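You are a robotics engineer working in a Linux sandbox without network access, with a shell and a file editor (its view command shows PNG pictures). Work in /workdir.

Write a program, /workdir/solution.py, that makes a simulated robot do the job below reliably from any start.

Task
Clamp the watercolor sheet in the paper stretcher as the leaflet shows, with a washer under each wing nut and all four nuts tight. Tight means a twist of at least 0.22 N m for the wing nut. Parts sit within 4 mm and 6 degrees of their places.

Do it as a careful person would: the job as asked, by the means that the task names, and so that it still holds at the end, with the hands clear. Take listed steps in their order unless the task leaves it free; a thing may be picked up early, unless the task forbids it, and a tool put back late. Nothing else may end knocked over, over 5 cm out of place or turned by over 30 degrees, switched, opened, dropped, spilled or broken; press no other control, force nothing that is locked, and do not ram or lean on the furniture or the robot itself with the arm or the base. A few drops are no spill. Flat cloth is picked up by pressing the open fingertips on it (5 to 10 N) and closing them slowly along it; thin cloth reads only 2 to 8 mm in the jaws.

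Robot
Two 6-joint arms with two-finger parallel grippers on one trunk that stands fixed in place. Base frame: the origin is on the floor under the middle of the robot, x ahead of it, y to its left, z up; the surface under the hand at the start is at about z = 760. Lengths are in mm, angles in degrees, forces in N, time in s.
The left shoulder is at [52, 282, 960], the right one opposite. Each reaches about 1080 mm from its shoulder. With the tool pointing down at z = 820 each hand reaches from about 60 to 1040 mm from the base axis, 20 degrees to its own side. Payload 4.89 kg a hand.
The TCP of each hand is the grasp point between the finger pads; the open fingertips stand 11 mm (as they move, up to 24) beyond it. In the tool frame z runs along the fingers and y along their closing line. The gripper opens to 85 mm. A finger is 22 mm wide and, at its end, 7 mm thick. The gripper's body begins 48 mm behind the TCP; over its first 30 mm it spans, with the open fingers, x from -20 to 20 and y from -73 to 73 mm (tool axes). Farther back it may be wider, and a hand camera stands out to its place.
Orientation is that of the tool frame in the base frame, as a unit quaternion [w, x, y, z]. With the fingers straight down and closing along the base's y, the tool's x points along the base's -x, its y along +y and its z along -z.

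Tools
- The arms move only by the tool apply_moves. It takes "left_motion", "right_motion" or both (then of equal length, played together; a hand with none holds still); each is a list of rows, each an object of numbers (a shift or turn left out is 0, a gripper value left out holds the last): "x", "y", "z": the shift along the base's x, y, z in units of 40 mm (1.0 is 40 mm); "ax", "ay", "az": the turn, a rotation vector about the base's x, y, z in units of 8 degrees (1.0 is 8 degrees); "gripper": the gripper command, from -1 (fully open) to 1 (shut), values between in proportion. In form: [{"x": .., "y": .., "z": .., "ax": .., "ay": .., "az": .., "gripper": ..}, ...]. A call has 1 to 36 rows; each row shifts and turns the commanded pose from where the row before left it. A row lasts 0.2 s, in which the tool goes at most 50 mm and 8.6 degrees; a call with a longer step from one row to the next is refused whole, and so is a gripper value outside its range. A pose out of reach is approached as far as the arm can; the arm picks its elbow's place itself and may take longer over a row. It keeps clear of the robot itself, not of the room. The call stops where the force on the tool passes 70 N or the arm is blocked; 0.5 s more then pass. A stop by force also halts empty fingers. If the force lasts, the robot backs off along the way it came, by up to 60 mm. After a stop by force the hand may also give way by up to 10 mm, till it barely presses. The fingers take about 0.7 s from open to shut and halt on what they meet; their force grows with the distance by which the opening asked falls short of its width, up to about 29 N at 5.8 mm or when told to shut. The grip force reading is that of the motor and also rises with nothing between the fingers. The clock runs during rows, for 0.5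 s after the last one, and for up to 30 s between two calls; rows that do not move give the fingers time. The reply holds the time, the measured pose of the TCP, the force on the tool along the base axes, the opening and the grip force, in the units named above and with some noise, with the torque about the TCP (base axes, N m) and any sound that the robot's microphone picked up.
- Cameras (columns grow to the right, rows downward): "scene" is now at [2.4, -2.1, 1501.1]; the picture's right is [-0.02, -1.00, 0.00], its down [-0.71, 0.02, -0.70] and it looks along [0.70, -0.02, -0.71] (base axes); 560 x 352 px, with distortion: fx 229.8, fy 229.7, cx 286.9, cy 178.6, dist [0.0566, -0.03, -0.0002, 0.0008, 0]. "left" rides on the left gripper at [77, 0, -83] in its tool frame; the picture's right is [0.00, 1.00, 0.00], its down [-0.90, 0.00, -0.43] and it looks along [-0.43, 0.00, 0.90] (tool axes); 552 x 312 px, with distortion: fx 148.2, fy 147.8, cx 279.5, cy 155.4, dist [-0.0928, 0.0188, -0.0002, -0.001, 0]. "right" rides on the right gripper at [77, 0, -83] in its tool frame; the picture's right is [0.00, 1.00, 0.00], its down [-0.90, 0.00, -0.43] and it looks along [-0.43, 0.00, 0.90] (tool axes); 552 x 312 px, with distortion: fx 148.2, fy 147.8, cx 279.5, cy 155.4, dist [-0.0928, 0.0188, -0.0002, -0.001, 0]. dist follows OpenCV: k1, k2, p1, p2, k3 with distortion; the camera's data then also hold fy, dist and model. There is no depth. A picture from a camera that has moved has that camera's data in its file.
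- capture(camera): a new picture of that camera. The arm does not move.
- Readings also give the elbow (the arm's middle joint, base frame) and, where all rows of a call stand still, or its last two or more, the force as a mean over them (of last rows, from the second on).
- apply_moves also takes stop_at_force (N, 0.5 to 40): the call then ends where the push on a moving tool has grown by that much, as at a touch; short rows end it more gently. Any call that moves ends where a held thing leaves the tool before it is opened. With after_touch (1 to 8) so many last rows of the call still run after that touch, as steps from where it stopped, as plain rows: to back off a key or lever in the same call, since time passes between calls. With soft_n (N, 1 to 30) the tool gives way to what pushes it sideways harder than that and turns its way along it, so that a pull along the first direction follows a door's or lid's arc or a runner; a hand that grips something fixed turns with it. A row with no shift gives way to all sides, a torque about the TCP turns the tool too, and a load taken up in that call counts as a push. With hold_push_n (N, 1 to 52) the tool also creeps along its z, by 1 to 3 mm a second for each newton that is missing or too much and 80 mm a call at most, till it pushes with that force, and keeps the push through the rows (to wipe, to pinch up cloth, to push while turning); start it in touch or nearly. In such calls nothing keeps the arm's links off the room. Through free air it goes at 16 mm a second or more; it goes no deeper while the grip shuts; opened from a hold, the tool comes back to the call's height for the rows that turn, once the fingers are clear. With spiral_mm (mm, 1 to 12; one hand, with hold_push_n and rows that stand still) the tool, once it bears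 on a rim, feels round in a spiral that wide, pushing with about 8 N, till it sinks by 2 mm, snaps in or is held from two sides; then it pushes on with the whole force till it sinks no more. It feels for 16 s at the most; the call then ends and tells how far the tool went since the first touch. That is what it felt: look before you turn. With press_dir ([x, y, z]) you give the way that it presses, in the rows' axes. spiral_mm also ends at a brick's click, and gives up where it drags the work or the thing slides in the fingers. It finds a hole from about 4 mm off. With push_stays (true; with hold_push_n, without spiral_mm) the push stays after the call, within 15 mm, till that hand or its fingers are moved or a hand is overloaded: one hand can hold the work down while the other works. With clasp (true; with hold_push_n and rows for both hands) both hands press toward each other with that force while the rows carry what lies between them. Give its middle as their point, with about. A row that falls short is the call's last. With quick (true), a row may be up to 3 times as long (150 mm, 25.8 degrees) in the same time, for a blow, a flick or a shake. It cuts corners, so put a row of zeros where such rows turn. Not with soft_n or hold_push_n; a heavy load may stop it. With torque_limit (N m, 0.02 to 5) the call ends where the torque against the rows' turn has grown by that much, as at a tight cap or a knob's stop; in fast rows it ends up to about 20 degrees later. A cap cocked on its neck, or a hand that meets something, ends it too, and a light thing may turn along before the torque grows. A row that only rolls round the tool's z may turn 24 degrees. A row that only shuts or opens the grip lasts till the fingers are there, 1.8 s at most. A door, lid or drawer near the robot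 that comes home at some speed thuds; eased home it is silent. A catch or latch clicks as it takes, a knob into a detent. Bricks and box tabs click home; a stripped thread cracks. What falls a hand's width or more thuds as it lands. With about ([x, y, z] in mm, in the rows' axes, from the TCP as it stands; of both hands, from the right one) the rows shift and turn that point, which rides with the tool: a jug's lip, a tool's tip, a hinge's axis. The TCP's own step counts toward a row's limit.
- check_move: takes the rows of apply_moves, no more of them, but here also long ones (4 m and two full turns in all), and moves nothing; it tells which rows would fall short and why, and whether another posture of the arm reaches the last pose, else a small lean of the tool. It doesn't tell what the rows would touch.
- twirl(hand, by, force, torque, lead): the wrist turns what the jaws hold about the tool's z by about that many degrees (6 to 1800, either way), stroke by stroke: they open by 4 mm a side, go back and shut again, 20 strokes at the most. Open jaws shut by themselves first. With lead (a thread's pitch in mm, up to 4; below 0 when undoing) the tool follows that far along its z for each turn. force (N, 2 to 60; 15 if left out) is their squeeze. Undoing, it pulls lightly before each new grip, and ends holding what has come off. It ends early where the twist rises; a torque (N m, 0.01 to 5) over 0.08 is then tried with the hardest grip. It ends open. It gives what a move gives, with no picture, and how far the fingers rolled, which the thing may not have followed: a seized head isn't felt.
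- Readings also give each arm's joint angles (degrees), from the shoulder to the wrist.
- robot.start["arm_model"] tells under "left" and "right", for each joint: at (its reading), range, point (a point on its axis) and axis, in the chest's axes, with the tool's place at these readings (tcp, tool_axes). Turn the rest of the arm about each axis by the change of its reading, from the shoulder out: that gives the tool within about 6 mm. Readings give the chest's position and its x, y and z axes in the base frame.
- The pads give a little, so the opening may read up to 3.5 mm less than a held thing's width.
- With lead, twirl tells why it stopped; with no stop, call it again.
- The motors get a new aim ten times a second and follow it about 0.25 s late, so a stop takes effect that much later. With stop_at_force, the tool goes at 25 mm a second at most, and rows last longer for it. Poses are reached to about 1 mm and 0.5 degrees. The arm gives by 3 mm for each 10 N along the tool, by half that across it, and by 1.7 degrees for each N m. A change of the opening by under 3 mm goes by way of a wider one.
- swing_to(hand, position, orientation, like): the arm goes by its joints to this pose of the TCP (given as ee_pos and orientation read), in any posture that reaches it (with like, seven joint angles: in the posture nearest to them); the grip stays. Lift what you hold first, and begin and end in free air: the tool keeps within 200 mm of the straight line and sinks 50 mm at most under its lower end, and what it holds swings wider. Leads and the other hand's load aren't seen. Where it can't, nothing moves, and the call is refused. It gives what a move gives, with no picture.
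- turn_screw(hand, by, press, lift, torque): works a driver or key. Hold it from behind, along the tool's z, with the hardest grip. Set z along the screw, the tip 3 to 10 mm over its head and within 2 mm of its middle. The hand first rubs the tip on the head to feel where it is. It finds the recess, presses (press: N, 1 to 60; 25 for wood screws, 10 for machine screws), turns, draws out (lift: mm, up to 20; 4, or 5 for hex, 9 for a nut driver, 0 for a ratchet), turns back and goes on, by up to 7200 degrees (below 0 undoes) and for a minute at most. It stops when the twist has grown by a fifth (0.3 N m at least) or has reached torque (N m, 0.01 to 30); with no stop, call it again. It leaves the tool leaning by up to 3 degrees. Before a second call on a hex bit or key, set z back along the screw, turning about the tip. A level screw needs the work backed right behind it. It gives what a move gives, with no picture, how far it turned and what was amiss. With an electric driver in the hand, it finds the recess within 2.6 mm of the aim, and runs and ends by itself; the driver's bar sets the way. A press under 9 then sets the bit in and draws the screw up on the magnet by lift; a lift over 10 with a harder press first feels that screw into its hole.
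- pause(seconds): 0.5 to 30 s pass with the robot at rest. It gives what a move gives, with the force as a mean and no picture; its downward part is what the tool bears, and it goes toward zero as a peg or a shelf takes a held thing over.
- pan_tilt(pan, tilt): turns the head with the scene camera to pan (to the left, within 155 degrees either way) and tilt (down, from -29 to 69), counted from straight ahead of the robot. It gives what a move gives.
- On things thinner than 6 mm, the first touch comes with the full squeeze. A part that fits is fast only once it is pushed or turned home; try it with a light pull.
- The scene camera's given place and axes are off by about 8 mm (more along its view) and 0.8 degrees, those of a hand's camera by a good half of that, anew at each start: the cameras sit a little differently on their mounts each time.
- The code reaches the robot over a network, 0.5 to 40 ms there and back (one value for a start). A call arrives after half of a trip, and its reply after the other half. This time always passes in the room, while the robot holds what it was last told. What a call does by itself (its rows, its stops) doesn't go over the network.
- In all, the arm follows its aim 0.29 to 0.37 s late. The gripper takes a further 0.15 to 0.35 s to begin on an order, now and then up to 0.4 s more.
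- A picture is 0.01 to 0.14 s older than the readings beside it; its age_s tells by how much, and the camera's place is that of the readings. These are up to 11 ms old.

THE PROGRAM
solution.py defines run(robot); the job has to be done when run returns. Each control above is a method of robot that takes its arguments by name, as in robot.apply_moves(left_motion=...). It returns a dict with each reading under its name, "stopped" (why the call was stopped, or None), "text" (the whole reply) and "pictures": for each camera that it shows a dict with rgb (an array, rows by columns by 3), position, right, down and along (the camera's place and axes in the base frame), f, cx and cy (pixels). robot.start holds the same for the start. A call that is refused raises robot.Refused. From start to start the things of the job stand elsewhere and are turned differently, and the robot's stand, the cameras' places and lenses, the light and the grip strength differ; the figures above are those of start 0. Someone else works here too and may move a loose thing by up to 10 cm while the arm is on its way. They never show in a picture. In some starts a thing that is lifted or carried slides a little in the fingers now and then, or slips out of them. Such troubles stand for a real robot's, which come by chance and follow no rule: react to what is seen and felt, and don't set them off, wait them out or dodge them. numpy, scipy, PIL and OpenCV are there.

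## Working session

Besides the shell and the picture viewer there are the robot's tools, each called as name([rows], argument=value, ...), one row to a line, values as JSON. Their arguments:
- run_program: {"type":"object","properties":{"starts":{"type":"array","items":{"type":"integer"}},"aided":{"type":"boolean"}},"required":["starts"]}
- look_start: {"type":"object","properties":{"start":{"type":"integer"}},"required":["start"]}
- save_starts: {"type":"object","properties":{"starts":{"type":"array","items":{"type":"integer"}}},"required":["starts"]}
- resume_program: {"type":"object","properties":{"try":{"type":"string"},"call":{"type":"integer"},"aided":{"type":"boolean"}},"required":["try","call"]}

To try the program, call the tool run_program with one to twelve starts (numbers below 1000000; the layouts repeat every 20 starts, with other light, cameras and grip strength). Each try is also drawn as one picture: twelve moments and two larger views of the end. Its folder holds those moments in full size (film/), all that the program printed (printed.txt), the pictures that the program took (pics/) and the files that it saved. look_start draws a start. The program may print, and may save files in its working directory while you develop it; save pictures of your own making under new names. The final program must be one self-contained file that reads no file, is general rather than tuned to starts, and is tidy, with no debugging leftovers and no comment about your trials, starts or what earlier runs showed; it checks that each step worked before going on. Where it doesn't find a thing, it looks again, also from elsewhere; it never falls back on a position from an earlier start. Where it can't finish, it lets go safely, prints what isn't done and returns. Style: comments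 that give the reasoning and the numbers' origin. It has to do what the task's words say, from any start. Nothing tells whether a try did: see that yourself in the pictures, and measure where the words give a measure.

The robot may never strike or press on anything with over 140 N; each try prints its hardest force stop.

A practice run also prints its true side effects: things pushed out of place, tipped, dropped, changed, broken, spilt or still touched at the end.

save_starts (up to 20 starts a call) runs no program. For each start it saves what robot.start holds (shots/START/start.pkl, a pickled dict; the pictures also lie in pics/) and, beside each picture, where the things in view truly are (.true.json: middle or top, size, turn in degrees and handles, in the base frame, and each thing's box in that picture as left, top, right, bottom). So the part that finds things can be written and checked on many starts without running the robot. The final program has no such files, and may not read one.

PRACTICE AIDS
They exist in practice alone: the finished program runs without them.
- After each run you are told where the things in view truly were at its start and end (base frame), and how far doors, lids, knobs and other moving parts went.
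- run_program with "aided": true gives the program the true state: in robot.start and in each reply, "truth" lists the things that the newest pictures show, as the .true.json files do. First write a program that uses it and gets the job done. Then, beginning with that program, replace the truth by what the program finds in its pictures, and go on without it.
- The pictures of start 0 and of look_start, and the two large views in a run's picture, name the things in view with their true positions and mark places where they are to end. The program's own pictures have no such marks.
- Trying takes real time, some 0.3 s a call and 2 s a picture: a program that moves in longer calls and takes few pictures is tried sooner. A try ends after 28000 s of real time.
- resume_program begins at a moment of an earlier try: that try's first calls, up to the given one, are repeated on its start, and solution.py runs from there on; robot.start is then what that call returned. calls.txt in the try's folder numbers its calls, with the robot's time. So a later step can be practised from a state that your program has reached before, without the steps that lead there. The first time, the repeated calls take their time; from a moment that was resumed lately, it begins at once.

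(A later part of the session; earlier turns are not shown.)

View /workdir/runs/002_start14/pics/000_right.png

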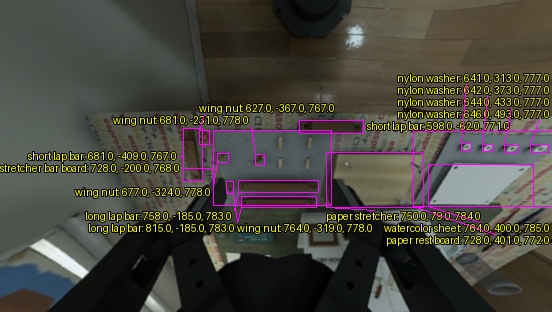

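```bash
cd /workdir; cat > base.py <<'E'
import numpy as np, cv2, time, pickle, json
from scipy.spatial.transform import Rotation as Rot

def R_of(q): return Rot.from_quat([q[1],q[2],q[3],q[0]]).as_matrix()
DOWN=np.diag([-1.,1,-1])
def Rz(a): return Rot.from_euler('z',a,degrees=True).as_matrix()
def Ry(a): return Rot.from_euler('y',a,degrees=True).as_matrix()
def Rx(a): return Rot.from_euler('x',a,degrees=True).as_matrix()
class Bot:
    def __init__(s,robot):
        s.r=robot; s.last=robot.start; s.n=0
    def pose(s,h): return np.array(s.last[h+'_ee_pos'],float),R_of(s.last[h+'_orientation'])
    def rows(s,h,p,R=None,step=45,grip=None,n=None,rstep=8):
        p0,R0=s.pose(h)
        if R is None: R=R0
        d=np.array(p,float)-p0; rv=np.degrees(Rot.from_matrix(R@R0.T).as_rotvec())
        n=n or max(1,int(np.ceil(max(np.linalg.norm(d)/step,np.linalg.norm(rv)/rstep))))
        row=dict(x=d[0]/n/40,y=d[1]/n/40,z=d[2]/n/40,ax=rv[0]/n/8,ay=rv[1]/n/8,az=rv[2]/n/8)
        if grip is not None: row['gripper']=grip
        return [dict(row) for _ in range(n)]
    def do(s,h,rows,**k):
        t=time.time()
        s.last=s.r.apply_moves(**{h+'_motion':rows},**k)
        l=s.last
        print('%.1f'%l['time_s'],h,l[h+'_ee_pos'],l[h+'_orientation'],'F',l[h+'_force'],'T',l[h+'_ft_torque'],'w',l[h+'_grip_width'],l[h+'_gripper_force'],l['stopped'],list(l['pictures'].keys()))
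        return s.last
    def go(s,h,p,R=None,step=45,grip=None,n=None,**k):
        return s.do(h,s.rows(h,p,R,step,grip,n),**k)
    def grip(s,h,w,n=1):
        return s.do(h,[dict(gripper=1-2*w/85)]*n)
    def shot(s,c,name):
        l=s.r.capture(camera=c); p=l['pictures'][c]
        d={k:v for k,v in l.items() if k!='pictures'}; d['pic']={k:p[k] for k in p}
        pickle.dump(d,open(name+'.pkl','wb'))
        return p
E
cat base.py > solution.py; cat >> solution.py <<'E'
def run(robot):
    b=Bot(robot)
    print(robot.start['truth'])
    b.go('right',[600,-250,1000],DOWN)
    # leaflet
    b.go('left',[760,90,1000],Ry(-45)@DOWN); print(b.last['text']); b.shot('left','leaf1')
    b.go('left',[820,150,930],Ry(-45)@DOWN); b.shot('left','leaf2')
    b.go('left',[820,0,930],Ry(-45)@DOWN); b.shot('left','leaf3')
    b.go('left',[720,85,900],DOWN); b.shot('left','st1')
    b.go('left',[660,170,830],DOWN); b.shot('left','st2')
    b.go('left',[720,390,880],DOWN); b.shot('left','sh1')
    b.go('left',[660,390,815],DOWN); b.shot('left','sh2')
    b.go('left',[660,390,815],Ry(-35)@DOWN); b.shot('left','sh3')
    b.go('left',[600,390,1000],DOWN)
    b.go('right',[720,-250,900],DOWN); b.shot('right','b1')
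    b.go('right',[660,-150,830],DOWN); b.shot('right','b2')
    b.go('right',[640,-150,830],Ry(-35)@DOWN); b.shot('right','b3')
    b.go('right',[679,-411,810],DOWN); b.shot('right','n1')
    b.go('right',[720,-411,810],Ry(-35)@DOWN); b.shot('right','n2')
    b.go('right',[600,-250,1000],DOWN)
E
```

```text
(no output)
```

run_program(starts=[0], aided=true)

```text
start 0: the program ran to its end; ended at 27 s after 29 calls; force stops 0; side effects: none; picture: runs/003_start0/film.png
truly, at the start (base frame, mm): paper stretcher middle [709.0, 85.0, 784.0], turned -100.0 degrees; watercolor sheet middle [770.0, 394.0, 785.0], turned -92.0 degrees; short lap bar middle [638.0, -145.0, 783.0], turned -90.0 degrees; long lap bar middle [758.0, -185.0, 783.0], turned -90.0 degrees; short lap bar middle [695.0, -145.0, 783.0], turned -90.0 degrees; long lap bar middle [815.0, -185.0, 783.0], turned -90.0 degrees; nylon washer middle [652.0, 487.0, 777.0], turned -92.0 degrees; nylon washer middle [650.0, 427.0, 777.0], turned -92.0 degrees; nylon washer middle [648.0, 367.0, 777.0], turned -92.0 degrees; nylon washer middle [646.0, 307.0, 777.0], turned -92.0 degrees; wing nut middle [782.0, -396.0, 770.0], turned -62.0 degrees; wing nut middle [587.0, -340.0, 770.0], turned 68.0 degrees; wing nut middle [679.0, -411.0, 770.0], turned 56.0 degrees; wing nut middle [779.0, -335.0, 778.0], turned -70.0 degrees; stretcher bar board middle [728.0, -200.0, 768.0], turned -90.0 degrees; paper rest board middle [734.0, 395.0, 772.0], turned -92.0 degrees
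truly, at the end (base frame, mm): paper stretcher middle [709.0, 85.0, 784.0], turned -100.0 degrees; watercolor sheet middle [770.0, 394.0, 785.0], turned -92.0 degrees; short lap bar middle [638.0, -145.0, 783.0], turned -90.0 degrees; long lap bar middle [758.0, -185.0, 783.0], turned -90.0 degrees; short lap bar middle [695.0, -145.0, 783.0], turned -90.0 degrees; long lap bar middle [815.0, -185.0, 783.0], turned -90.0 degrees; nylon washer middle [652.0, 487.0, 777.0], turned -92.0 degrees; nylon washer middle [650.0, 427.0, 777.0], turned -92.0 degrees; nylon washer middle [648.0, 367.0, 777.0], turned -92.0 degrees; nylon washer middle [646.0, 307.0, 777.0], turned -92.0 degrees; wing nut middle [587.0, -340.0, 770.0], turned 68.0 degrees; wing nut middle [679.0, -411.0, 770.0], turned 56.0 degrees; wing nut middle [779.0, -335.0, 778.0], turned -70.0 degrees; stretcher bar board middle [728.0, -200.0, 768.0], turned -90.0 degrees; paper rest board middle [734.0, 395.0, 772.0], turned -92.0 degrees; watercolour set lid middle [984.0, -275.0, 779.0], turned to -0.0 degrees (shut 0.0, open 184.0)
truly, parts that move: watercolour set lid turns from 0 (shut) to 184 (open) degrees: -0 at the start, -0 to -0 on the way, -0 at the end
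]
time_s: 3.2
left_ee_pos: [758.0, 90.1, 1000.0]
left_orientation: [0.383, -0.001, 0.924, 0.0]
left_force: [0.9, -1.0, 0.0]
left_ft_torque: [0.0, 0.0, -0.02]
left_grip_width: 85.1
left_gripper_force: 0.1
left_joint angles: [19.6, 30.1, 0.0, 94.9, 168.3, 103.8, 14.3]
left_elbow: [256.9, 344.3, 1328.7]
right_ee_pos: [599.3, -250.3, 997.5]
right_orientation: [0.0, 0.0, 1.0, 0.0]
right_force: [-0.4, -0.1, 0.2]
right_ft_torque: [0.04, 0.01, -0.01]
right_grip_width: 85.1
right_gripper_force: 0.0
right_joint angles: [3.8, 11.1, 0.0, 99.4, 110.5, 90.0, 3.8]
right_elbow: [140.9, -407.3, 1377.4]
left joints allow a turn about the tool's z of: [190.0, -160.0]
chest position: [0.1, -0.2, 960.0]
chest axes: [[1.0, -0.0002, -0.0001], [0.0002, 1.0, 0.0001], [0.0001, -0.0001, 1.0]]
head pan, tilt: [-1.4, 45.4]
4.4 left [823.5, 151.1, 927.8] [0.383, -0.001, 0.924, -0.001] F [0.6, 0.4, -0.5] T [0.02, 0.0, 0.0] w 85.1 0.0 None []
6.7 left [816.8, 1.3, 930.6] [0.383, 0.004, 0.924, 0.002] F [0.0, 0.7, 0.2] T [-0.03, -0.01, 0.03] w 85.1 0.0 None []
9.4 left [722.5, 80.5, 899.4] [-0.002, -0.002, 1.0, -0.001] F [0.4, -0.3, -1.0] T [0.0, -0.01, -0.02] w 85.1 0.0 None []
10.6 left [657.7, 168.6, 831.5] [0.004, -0.001, 1.0, -0.001] F [-0.2, -0.2, -0.8] T [-0.01, 0.01, -0.02] w 85.1 0.0 None []
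12.4 left [722.1, 393.7, 879.9] [-0.003, 0.0, 1.0, 0.002] F [0.0, 0.0, 0.3] T [-0.03, 0.01, 0.01] w 85.1 0.2 None []
13.4 left [661.9, 389.8, 814.1] [-0.001, -0.001, 1.0, -0.002] F [-0.6, -0.2, 0.8] T [0.03, -0.02, -0.02] w 85.1 0.1 None []
15.1 left [658.9, 389.8, 816.8] [0.302, -0.001, 0.953, 0.002] F [0.2, 0.0, -1.0] T [-0.02, 0.02, 0.0] w 85.1 0.1 None []
16.7 left [597.3, 390.0, 1002.7] [0.002, 0.003, 1.0, -0.001] F [-0.3, -0.5, 0.1] T [-0.01, -0.04, 0.0] w 85.1 0.1 None []
18.2 right [718.7, -251.5, 901.7] [-0.001, 0.0, 1.0, 0.0] F [0.3, -0.5, 0.6] T [0.06, 0.02, 0.02] w 85.1 0.1 None []
19.7 right [661.3, -146.5, 829.5] [0.0, 0.0, 1.0, -0.001] F [1.2, 0.0, 0.3] T [-0.02, -0.03, 0.04] w 85.1 0.0 None []
21.4 right [640.0, -151.0, 831.8] [0.302, -0.001, 0.953, 0.0] F [-1.1, -0.8, -0.4] T [0.04, -0.03, -0.01] w 85.1 0.1 None []
23.2 right [676.1, -409.3, 810.0] [-0.002, 0.001, 1.0, 0.004] F [0.9, -0.5, 1.0] T [0.01, 0.0, 0.01] w 85.1 0.0 None []
24.9 right [723.3, -412.1, 812.8] [0.302, 0.0, 0.953, -0.005] F [0.0, -0.1, 0.4] T [-0.02, -0.03, 0.02] w 85.1 0.0 None []
26.9 right [600.2, -250.2, 995.9] [0.004, 0.003, 1.0, -0.001] F [-0.3, -0.2, -0.4] T [-0.01, 0.02, -0.01] w 85.1 0.0 None []
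```

```bash
cd /workdir; ls runs/003_start0 runs/003_start0/pics; cat runs/003_start0/printed.txt | cut -c1-300 | head -20; cat runs/003_start0/calls.txt | cut -c1-200 | head; cat > sh.py <<'E'
import sys,pickle,numpy as np,cv2
from PIL import Image
def load(f):
    if f.endswith('.pkl'): return pickle.load(open(f,'rb'))['pic']['rgb']
    return np.array(Image.open(f).convert('RGB'))
def sheet(files,crop=None,k=3,cols=2,out='/workdir/v/a.png',gain=1):
    ims=[]
    for f in files:
        a=load(f) if isinstance(f,str) else f
        if crop: a=a[crop[1]:crop[3],crop[0]:crop[2]]
        a=cv2.resize(a,None,fx=k,fy=k,interpolation=cv2.INTER_CUBIC)
        if gain!=1: a=np.clip(a*float(gain),0,255).astype(np.uint8)
        ims.append(a)
    h=max(a.shape[0] for a in ims); w=max(a.shape[1] for a in ims)
    rows=(len(ims)+cols-1)//cols
    W=np.zeros((rows*h,cols*w,3),np.uint8)
    for i,a in enumerate(ims): W[(i//cols)*h:(i//cols)*h+a.shape[0],(i%cols)*w:(i%cols)*w+a.shape[1]]=a
    Image.fromarray(W).save(out)
E
python3 -c "
from sh import *
d='runs/003_start0/'
sheet([d+x+'.pkl' for x in ['leaf1','leaf2','leaf3']],crop=(100,0,450,260),k=2.8)
sheet([d+x+'.pkl' for x in ['st1','st2','sh1','sh2','sh3','b1']],crop=(76,0,476,250),k=2.4,out='v/b.png')
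sheet([d+x+'.pkl' for x in ['b2','b3','n1','n2']],crop=(76,0,476,250),k=2.4,out='v/c.png')
"
```

```text
runs/003_start0:
b1.pkl
b2.pkl
b3.pkl
calls.txt
film
film.png
leaf1.pkl
leaf2.pkl
leaf3.pkl
n1.pkl
n2.pkl
pics
printed.txt
sh1.pkl
sh2.pkl
sh3.pkl
solution.py
st1.pkl
st2.pkl

runs/003_start0/pics:
000_left.json
000_left.png
000_right.json
000_right.png
000_scene.json
000_scene.png
003_left.json
003_left.png
005_left.json
005_left.png
008_left.json
008_left.png
010_left.json
010_left.png
012_left.json
012_left.png
015_left.json
015_left.png
017_left.json
017_left.png
019_left.json
019_left.png
023_right.json
023_right.png
025_right.json
025_right.png
027_right.json
027_right.png
029_right.json
029_right.png
032_right.json
032_right.png
[{'name': 'paper stretcher', 'centre': [709.0, 85.0, 784.0], 'size': [236.0, 170.0, 47.0], 'yaw': -100.0, 'tilt': 0, 'foot_top_z': [760.0, 807.0]}, {'name': 'watercolor sheet', 'centre': [770.0, 394.0, 785.0], 'size': [210.0, 148.0, 1.0], 'yaw': -92.0, 'tilt': 0, 'foot_top_z': [784.0, 785.0]}, {'nam
1.2 right [599.2, -250.5, 997.9] [0.0, 0.0, 1.0, 0.002] F [-0.1, -0.4, 0.3] T [0.01, -0.03, -0.01] w 85.1 0.0 None []
3.2 left [758.0, 90.1, 1000.0] [0.383, -0.001, 0.924, 0.0] F [0.9, -1.0, 0.0] T [0.0, 0.0, -0.02] w 85.1 0.1 None []
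time_s: 3.2
left_ee_pos: [758.0, 90.1, 1000.0]
left_orientation: [0.383, -0.001, 0.924, 0.0]
left_force: [0.9, -1.0, 0.0]
left_ft_torque: [0.0, 0.0, -0.02]
left_grip_width: 85.1
left_gripper_force: 0.1
left_joint angles: [19.6, 30.1, 0.0, 94.9, 168.3, 103.8, 14.3]
left_elbow: [256.9, 344.3, 1328.7]
right_ee_pos: [599.3, -250.3, 997.5]
right_orientation: [0.0, 0.0, 1.0, 0.0]
right_force: [-0.4, -0.1, 0.2]
right_ft_torque: [0.04, 0.01, -0.01]
right_grip_width: 85.1
right_gripper_force: 0.0
right_joint angles: [3.8, 11.1, 0.0, 99.4, 110.5, 90.0, 3.8]
right_elbow: [140.9, -407.3, 1377.4]
1 1.2 s apply_moves
2 3.2 s apply_moves
3 3.2 s capture
4 4.4 s apply_moves
5 4.4 s capture
6 6.7 s apply_moves
7 6.7 s capture
8 9.4 s apply_moves
9 9.4 s capture
10 10.6 s apply_moves
```

View /workdir/v/a.png

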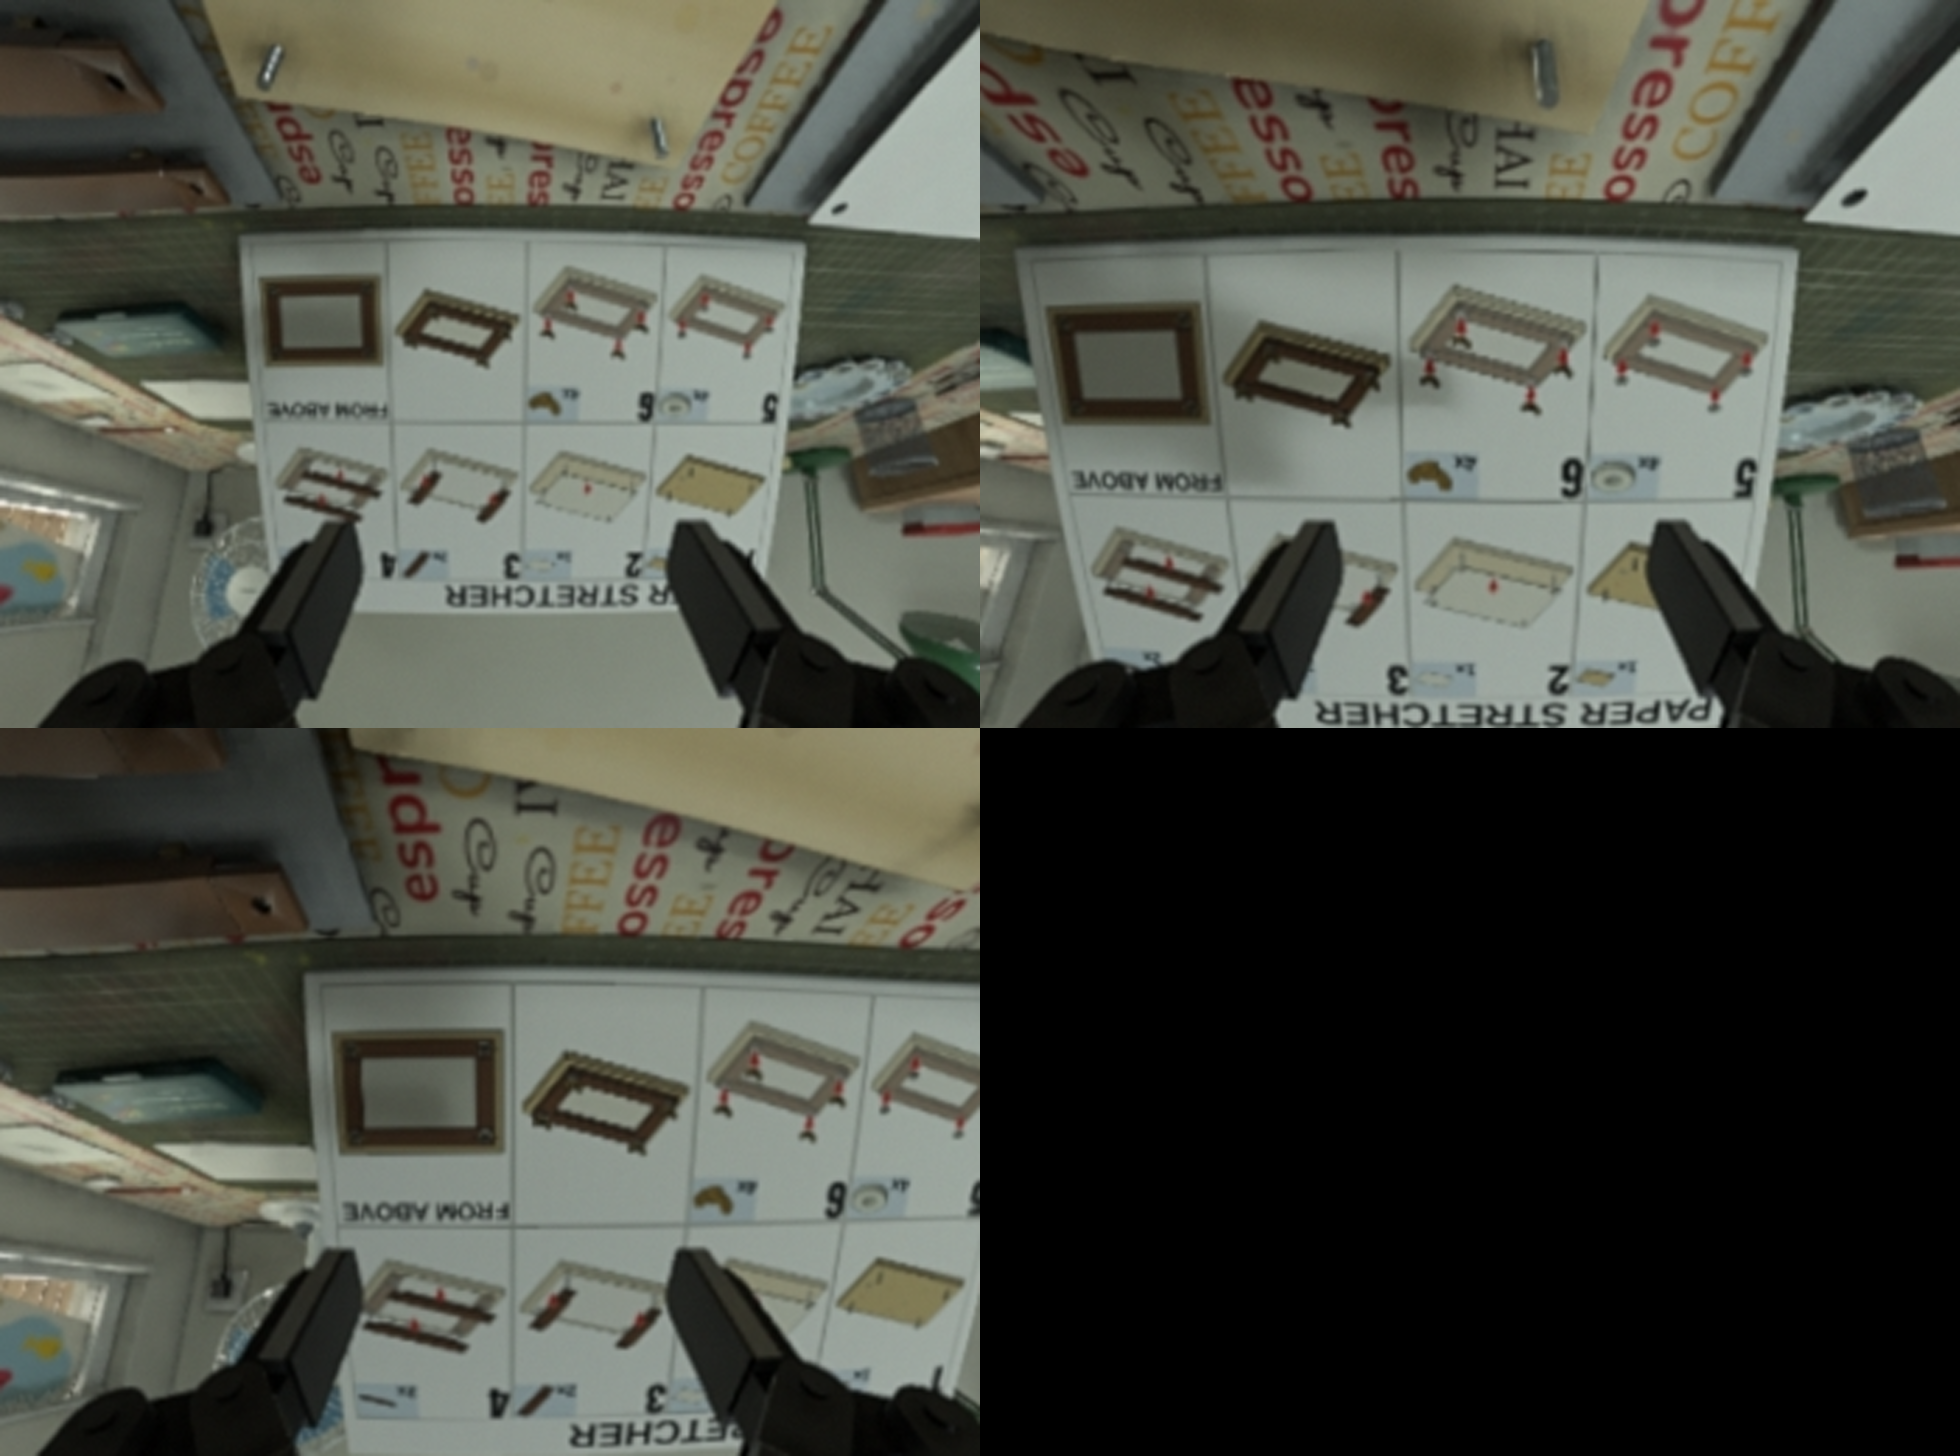

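View /workdir/v/b.png

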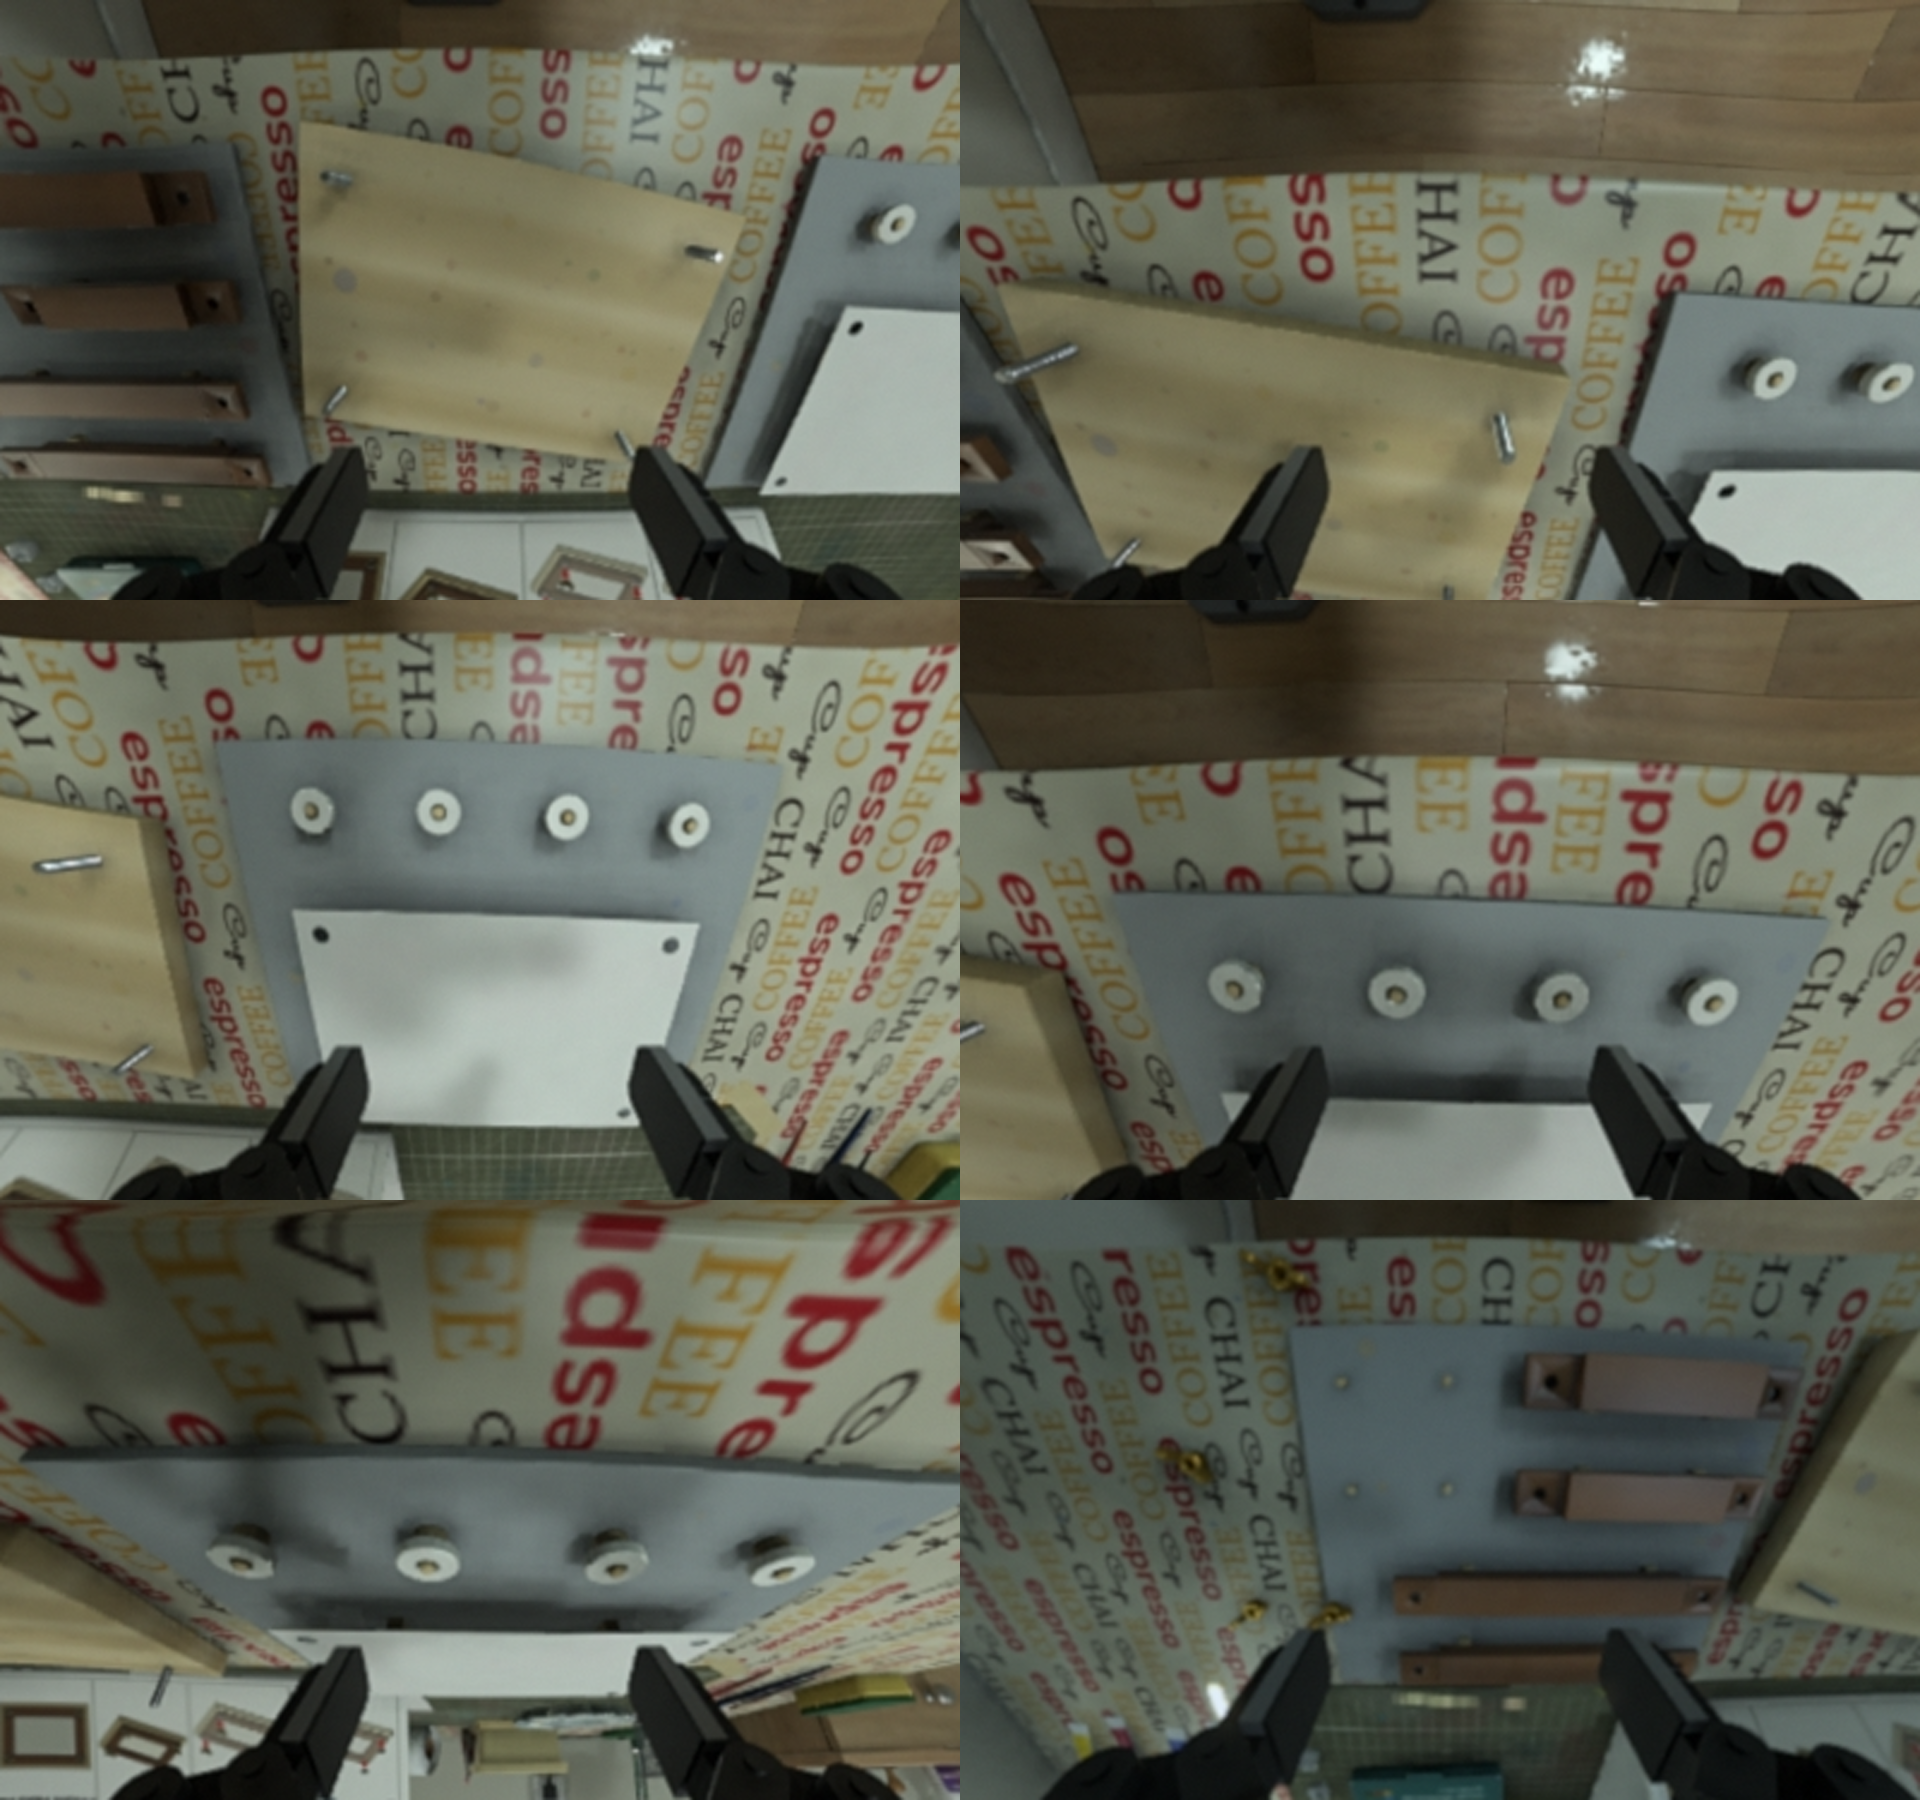

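View /workdir/v/c.png

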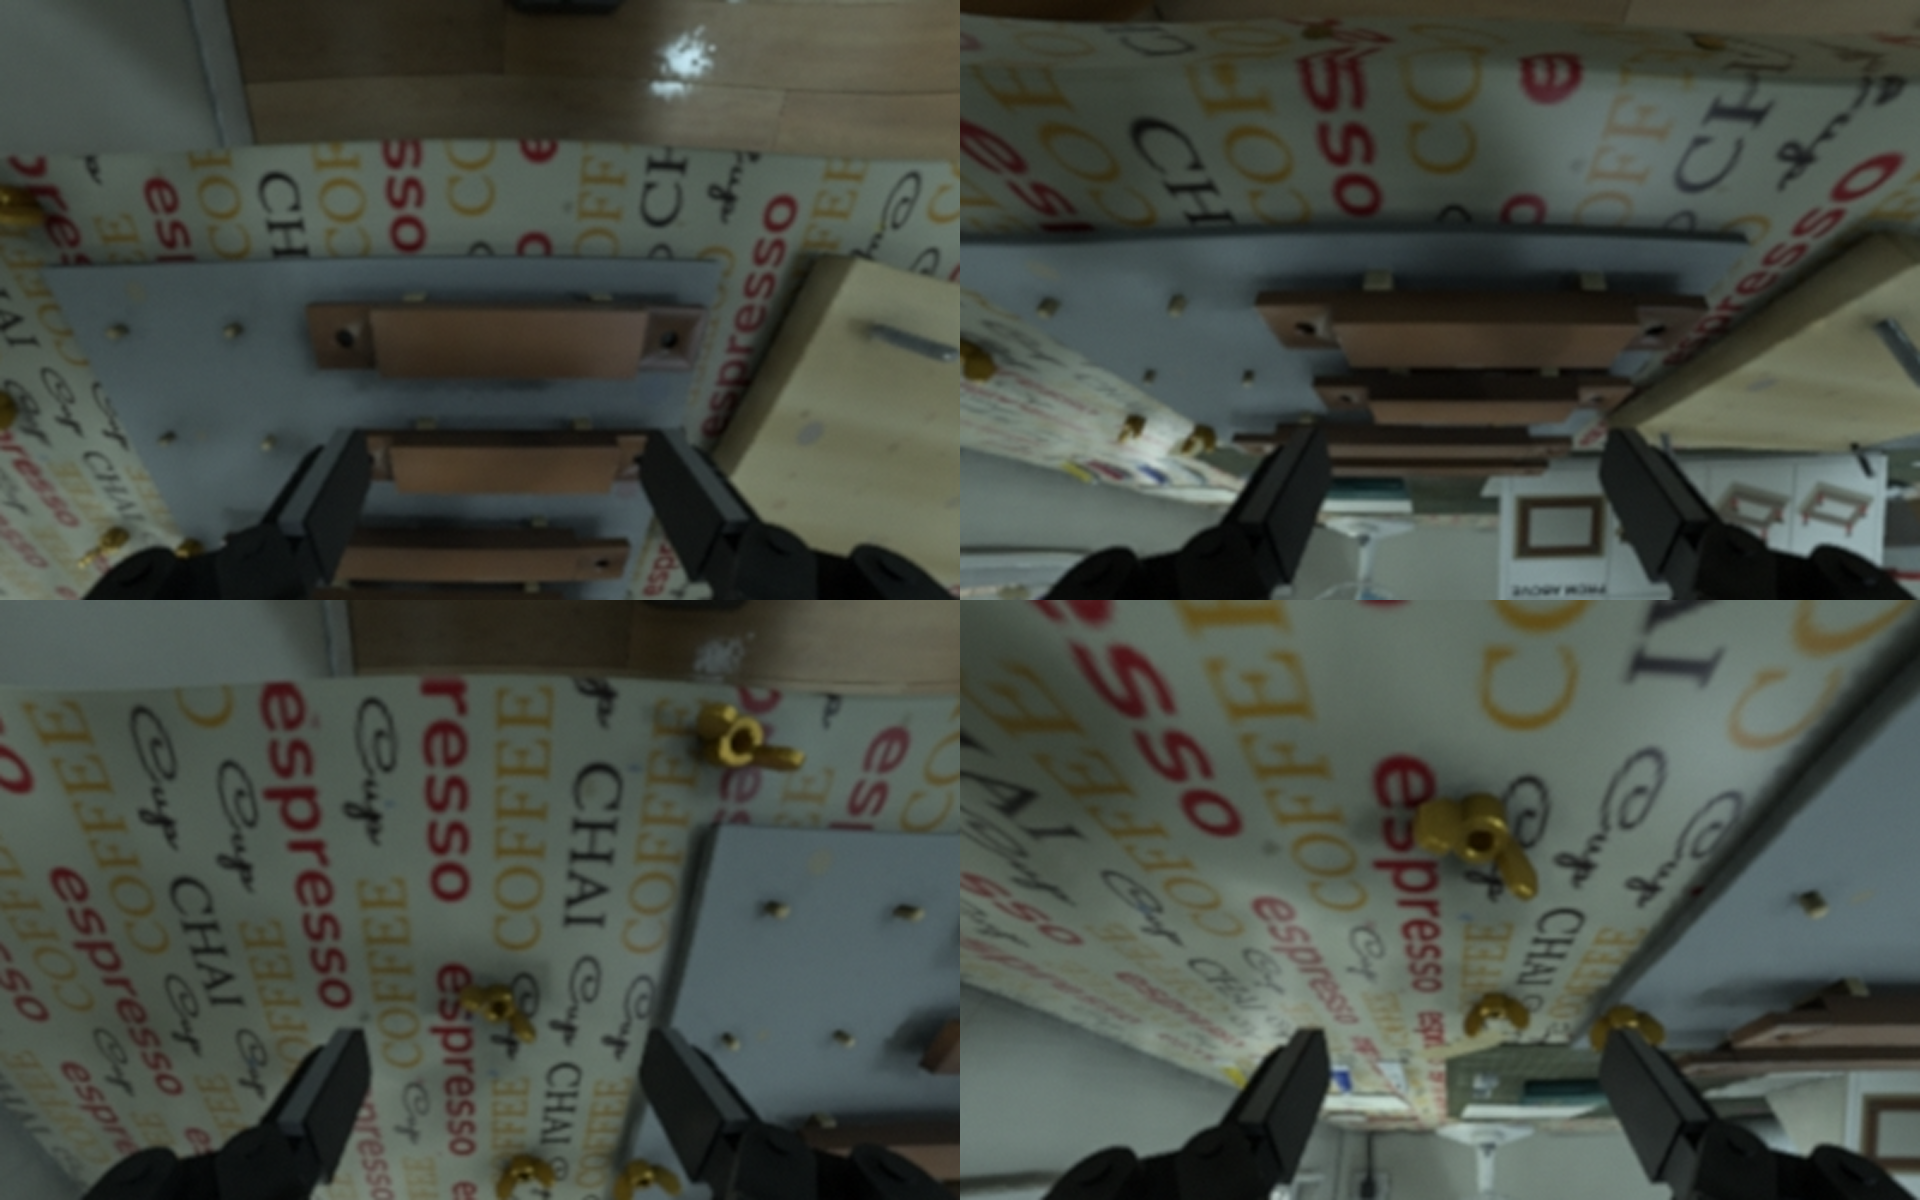

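```bash
cd /workdir; cat base.py > solution.py; cat >> solution.py <<'E'
def run(robot):
    b=Bot(robot)
    t0=time.time()
    b.go('left',[600,450,1000],DOWN)
    b.go('right',[680,-430,900],DOWN)
    for i in range(3): b.do('right',[dict(x=0)])
    for i in range(3): b.do('right',[dict(x=0.5/40)])
    for i in range(3): b.do('right',[dict(x=-0.5/40)])
    for i in range(2): b.do('right',[dict(z=-1/40)])
    for i in range(2): b.do('right',[dict(y=2/40)])
    b.do('right',[dict(y=1)]); b.do('right',[dict(y=0)]*3);  b.do('right',[dict(y=-1)]); b.do('right',[dict(y=0)]*3)
    b.do('right',[dict(z=1),{},{},{}]);b.do('right',[dict(z=-1),{},{},{}])
    print('real',time.time()-t0)
    def cam(h,c,yaw,tilt,name,roll=0):
        R=Rz(yaw)@Ry(tilt)@Rx(roll)@DOWN
        p=np.array(c)-R@np.array([77,0,-83.])
        b.go(h,p,R); b.do(h,[{}]*3); b.shot(h,name)
    k=0
    for c,yaw,tilt in [([660,-430,950],0,0),([720,-480,950],90,0),([720,-380,950],-90,0),([700,-430,950],0,25),([640,-430,920],0,-25),([720,-480,950],90,25),([760,-430,950],150,0),([640,-430,1050],0,0)]:
        cam('right',c,yaw,tilt,'cal%d'%k); k+=1
    print('real',time.time()-t0)
    b.go('right',[680,-430,900],DOWN)
    for w in (60,40,20,10,0):
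        b.grip('right',w); b.shot('right','g%d'%w)
    print('real',time.time()-t0)
E
```

```text
(no output)
```

run_program(starts=[0])

```text
start 0: the program ran to its end; ended at 62 s after 56 calls; force stops 0; side effects: none; picture: runs/004_start0/film.png
truly, at the start (base frame, mm): paper stretcher middle [709.0, 85.0, 784.0], turned -100.0 degrees; watercolor sheet middle [770.0, 394.0, 785.0], turned -92.0 degrees; short lap bar middle [638.0, -145.0, 783.0], turned -90.0 degrees; long lap bar middle [758.0, -185.0, 783.0], turned -90.0 degrees; short lap bar middle [695.0, -145.0, 783.0], turned -90.0 degrees; long lap bar middle [815.0, -185.0, 783.0], turned -90.0 degrees; nylon washer middle [652.0, 487.0, 777.0], turned -92.0 degrees; nylon washer middle [650.0, 427.0, 777.0], turned -92.0 degrees; nylon washer middle [648.0, 367.0, 777.0], turned -92.0 degrees; nylon washer middle [646.0, 307.0, 777.0], turned -92.0 degrees; wing nut middle [782.0, -396.0, 770.0], turned -62.0 degrees; wing nut middle [587.0, -340.0, 770.0], turned 68.0 degrees; wing nut middle [679.0, -411.0, 770.0], turned 56.0 degrees; wing nut middle [779.0, -335.0, 778.0], turned -70.0 degrees; stretcher bar board middle [728.0, -200.0, 768.0], turned -90.0 degrees; paper rest board middle [734.0, 395.0, 772.0], turned -92.0 degrees
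truly, at the end (base frame, mm): paper stretcher middle [709.0, 85.0, 784.0], turned -100.0 degrees; watercolor sheet middle [770.0, 394.0, 785.0], turned -92.0 degrees; short lap bar middle [638.0, -145.0, 783.0], turned -90.0 degrees; long lap bar middle [758.0, -185.0, 783.0], turned -90.0 degrees; short lap bar middle [695.0, -145.0, 783.0], turned -90.0 degrees; long lap bar middle [815.0, -185.0, 783.0], turned -90.0 degrees; nylon washer middle [652.0, 487.0, 777.0], turned -92.0 degrees; nylon washer middle [650.0, 427.0, 777.0], turned -92.0 degrees; nylon washer middle [648.0, 367.0, 777.0], turned -92.0 degrees; nylon washer middle [646.0, 307.0, 777.0], turned -92.0 degrees; wing nut middle [782.0, -396.0, 770.0], turned -62.0 degrees; wing nut middle [587.0, -340.0, 770.0], turned 68.0 degrees; wing nut middle [679.0, -411.0, 770.0], turned 56.0 degrees; wing nut middle [779.0, -335.0, 778.0], turned -70.0 degrees; stretcher bar board middle [728.0, -200.0, 768.0], turned -90.0 degrees; paper rest board middle [734.0, 395.0, 772.0], turned -92.0 degrees
.0, 866.6] [0.001, -0.707, 0.707, -0.001] F [0.0, -0.1, -0.1] T [-0.02, -0.01, 0.03] w 85.1 0.1 None []
27.5 right [718.9, -402.0, 866.5] [0.0, -0.706, 0.708, 0.0] F [-0.5, 0.4, -0.1] T [0.04, 0.03, -0.01] w 85.1 0.0 None []
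32.8 right [718.6, -457.0, 865.8] [-0.001, 0.706, 0.708, -0.001] F [-0.2, -0.8, -1.0] T [-0.04, 0.0, -0.01] w 85.1 0.1 None []
34.0 right [718.5, -456.9, 865.7] [-0.001, 0.705, 0.709, -0.001] F [0.3, 0.9, 0.7] T [-0.01, -0.04, -0.02] w 85.1 0.0 None []
37.0 right [735.4, -429.8, 841.2] [-0.216, -0.001, 0.976, 0.0] F [-0.1, 0.2, 1.1] T [0.03, -0.02, -0.03] w 85.1 0.0 None []
38.2 right [735.2, -430.0, 841.1] [-0.216, 0.001, 0.976, 0.0] F [0.0, 0.5, 0.6] T [-0.01, -0.02, 0.02] w 85.1 0.0 None []
40.2 right [744.1, -430.6, 878.8] [0.216, 0.001, 0.976, -0.001] F [0.2, -0.4, 0.2] T [-0.02, -0.02, 0.04] w 85.1 0.0 None []
41.4 right [744.2, -430.5, 878.5] [0.215, 0.001, 0.977, -0.001] F [0.1, 0.4, 0.6] T [0.02, 0.01, 0.02] w 85.1 0.1 None []
44.6 right [720.2, -444.1, 841.8] [-0.152, -0.69, 0.692, -0.15] F [-0.9, -0.2, 0.2] T [-0.01, 0.01, -0.02] w 85.1 0.0 None []
45.9 right [720.2, -444.0, 842.3] [-0.151, -0.689, 0.692, -0.151] F [0.0, 0.5, 0.0] T [-0.04, -0.02, -0.03] w 85.1 0.0 None []
48.3 right [693.4, -392.6, 865.2] [0.002, 0.966, -0.257, 0.003] F [-0.2, 0.6, 1.3] T [-0.01, 0.0, 0.02] w 85.1 0.0 None []
49.5 right [693.5, -392.6, 865.3] [0.002, 0.966, -0.258, 0.003] F [0.2, 0.5, -0.3] T [0.0, 0.0, -0.04] w 85.1 0.0 None []
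53.9 right [715.0, -429.5, 969.9] [0.004, 0.0, 1.0, -0.003] F [-0.1, -0.4, 0.6] T [0.01, -0.01, -0.01] w 85.1 0.1 None []
55.1 right [714.9, -429.3, 969.6] [0.003, -0.001, 1.0, -0.003] F [-0.6, 0.3, -0.1] T [-0.04, 0.02, 0.01] w 85.1 0.0 None []
real 70.41043376922607
56.1 right [682.0, -433.1, 900.7] [-0.001, -0.001, 1.0, 0.003] F [0.2, 0.2, 0.0] T [0.01, -0.01, -0.02] w 85.1 0.0 None []
57.3 right [682.0, -433.2, 900.8] [-0.001, -0.001, 1.0, 0.003] F [0.3, -0.4, 0.7] T [-0.03, 0.02, 0.0] w 60.3 0.0 None []
58.6 right [682.0, -433.2, 900.8] [-0.001, -0.001, 1.0, 0.003] F [-0.4, 0.0, 0.5] T [0.0, 0.02, 0.02] w 40.4 0.1 None []
59.8 right [682.1, -433.2, 900.8] [-0.001, -0.001, 1.0, 0.003] F [-0.3, 0.1, -0.1] T [0.02, -0.03, -0.03] w 20.4 0.0 None []
61.0 right [682.1, -433.2, 900.8] [-0.001, -0.001, 1.0, 0.003] F [-0.4, -0.5, 0.3] T [0.0, 0.01, 0.0] w 10.1 0.0 None []
62.2 right [682.1, -433.2, 900.8] [-0.001, -0.001, 1.0, 0.003] F [-0.6, -0.5, -0.1] T [-0.01, -0.03, -0.03] w 0.0 21.3 None []
real 82.54434251785278
```

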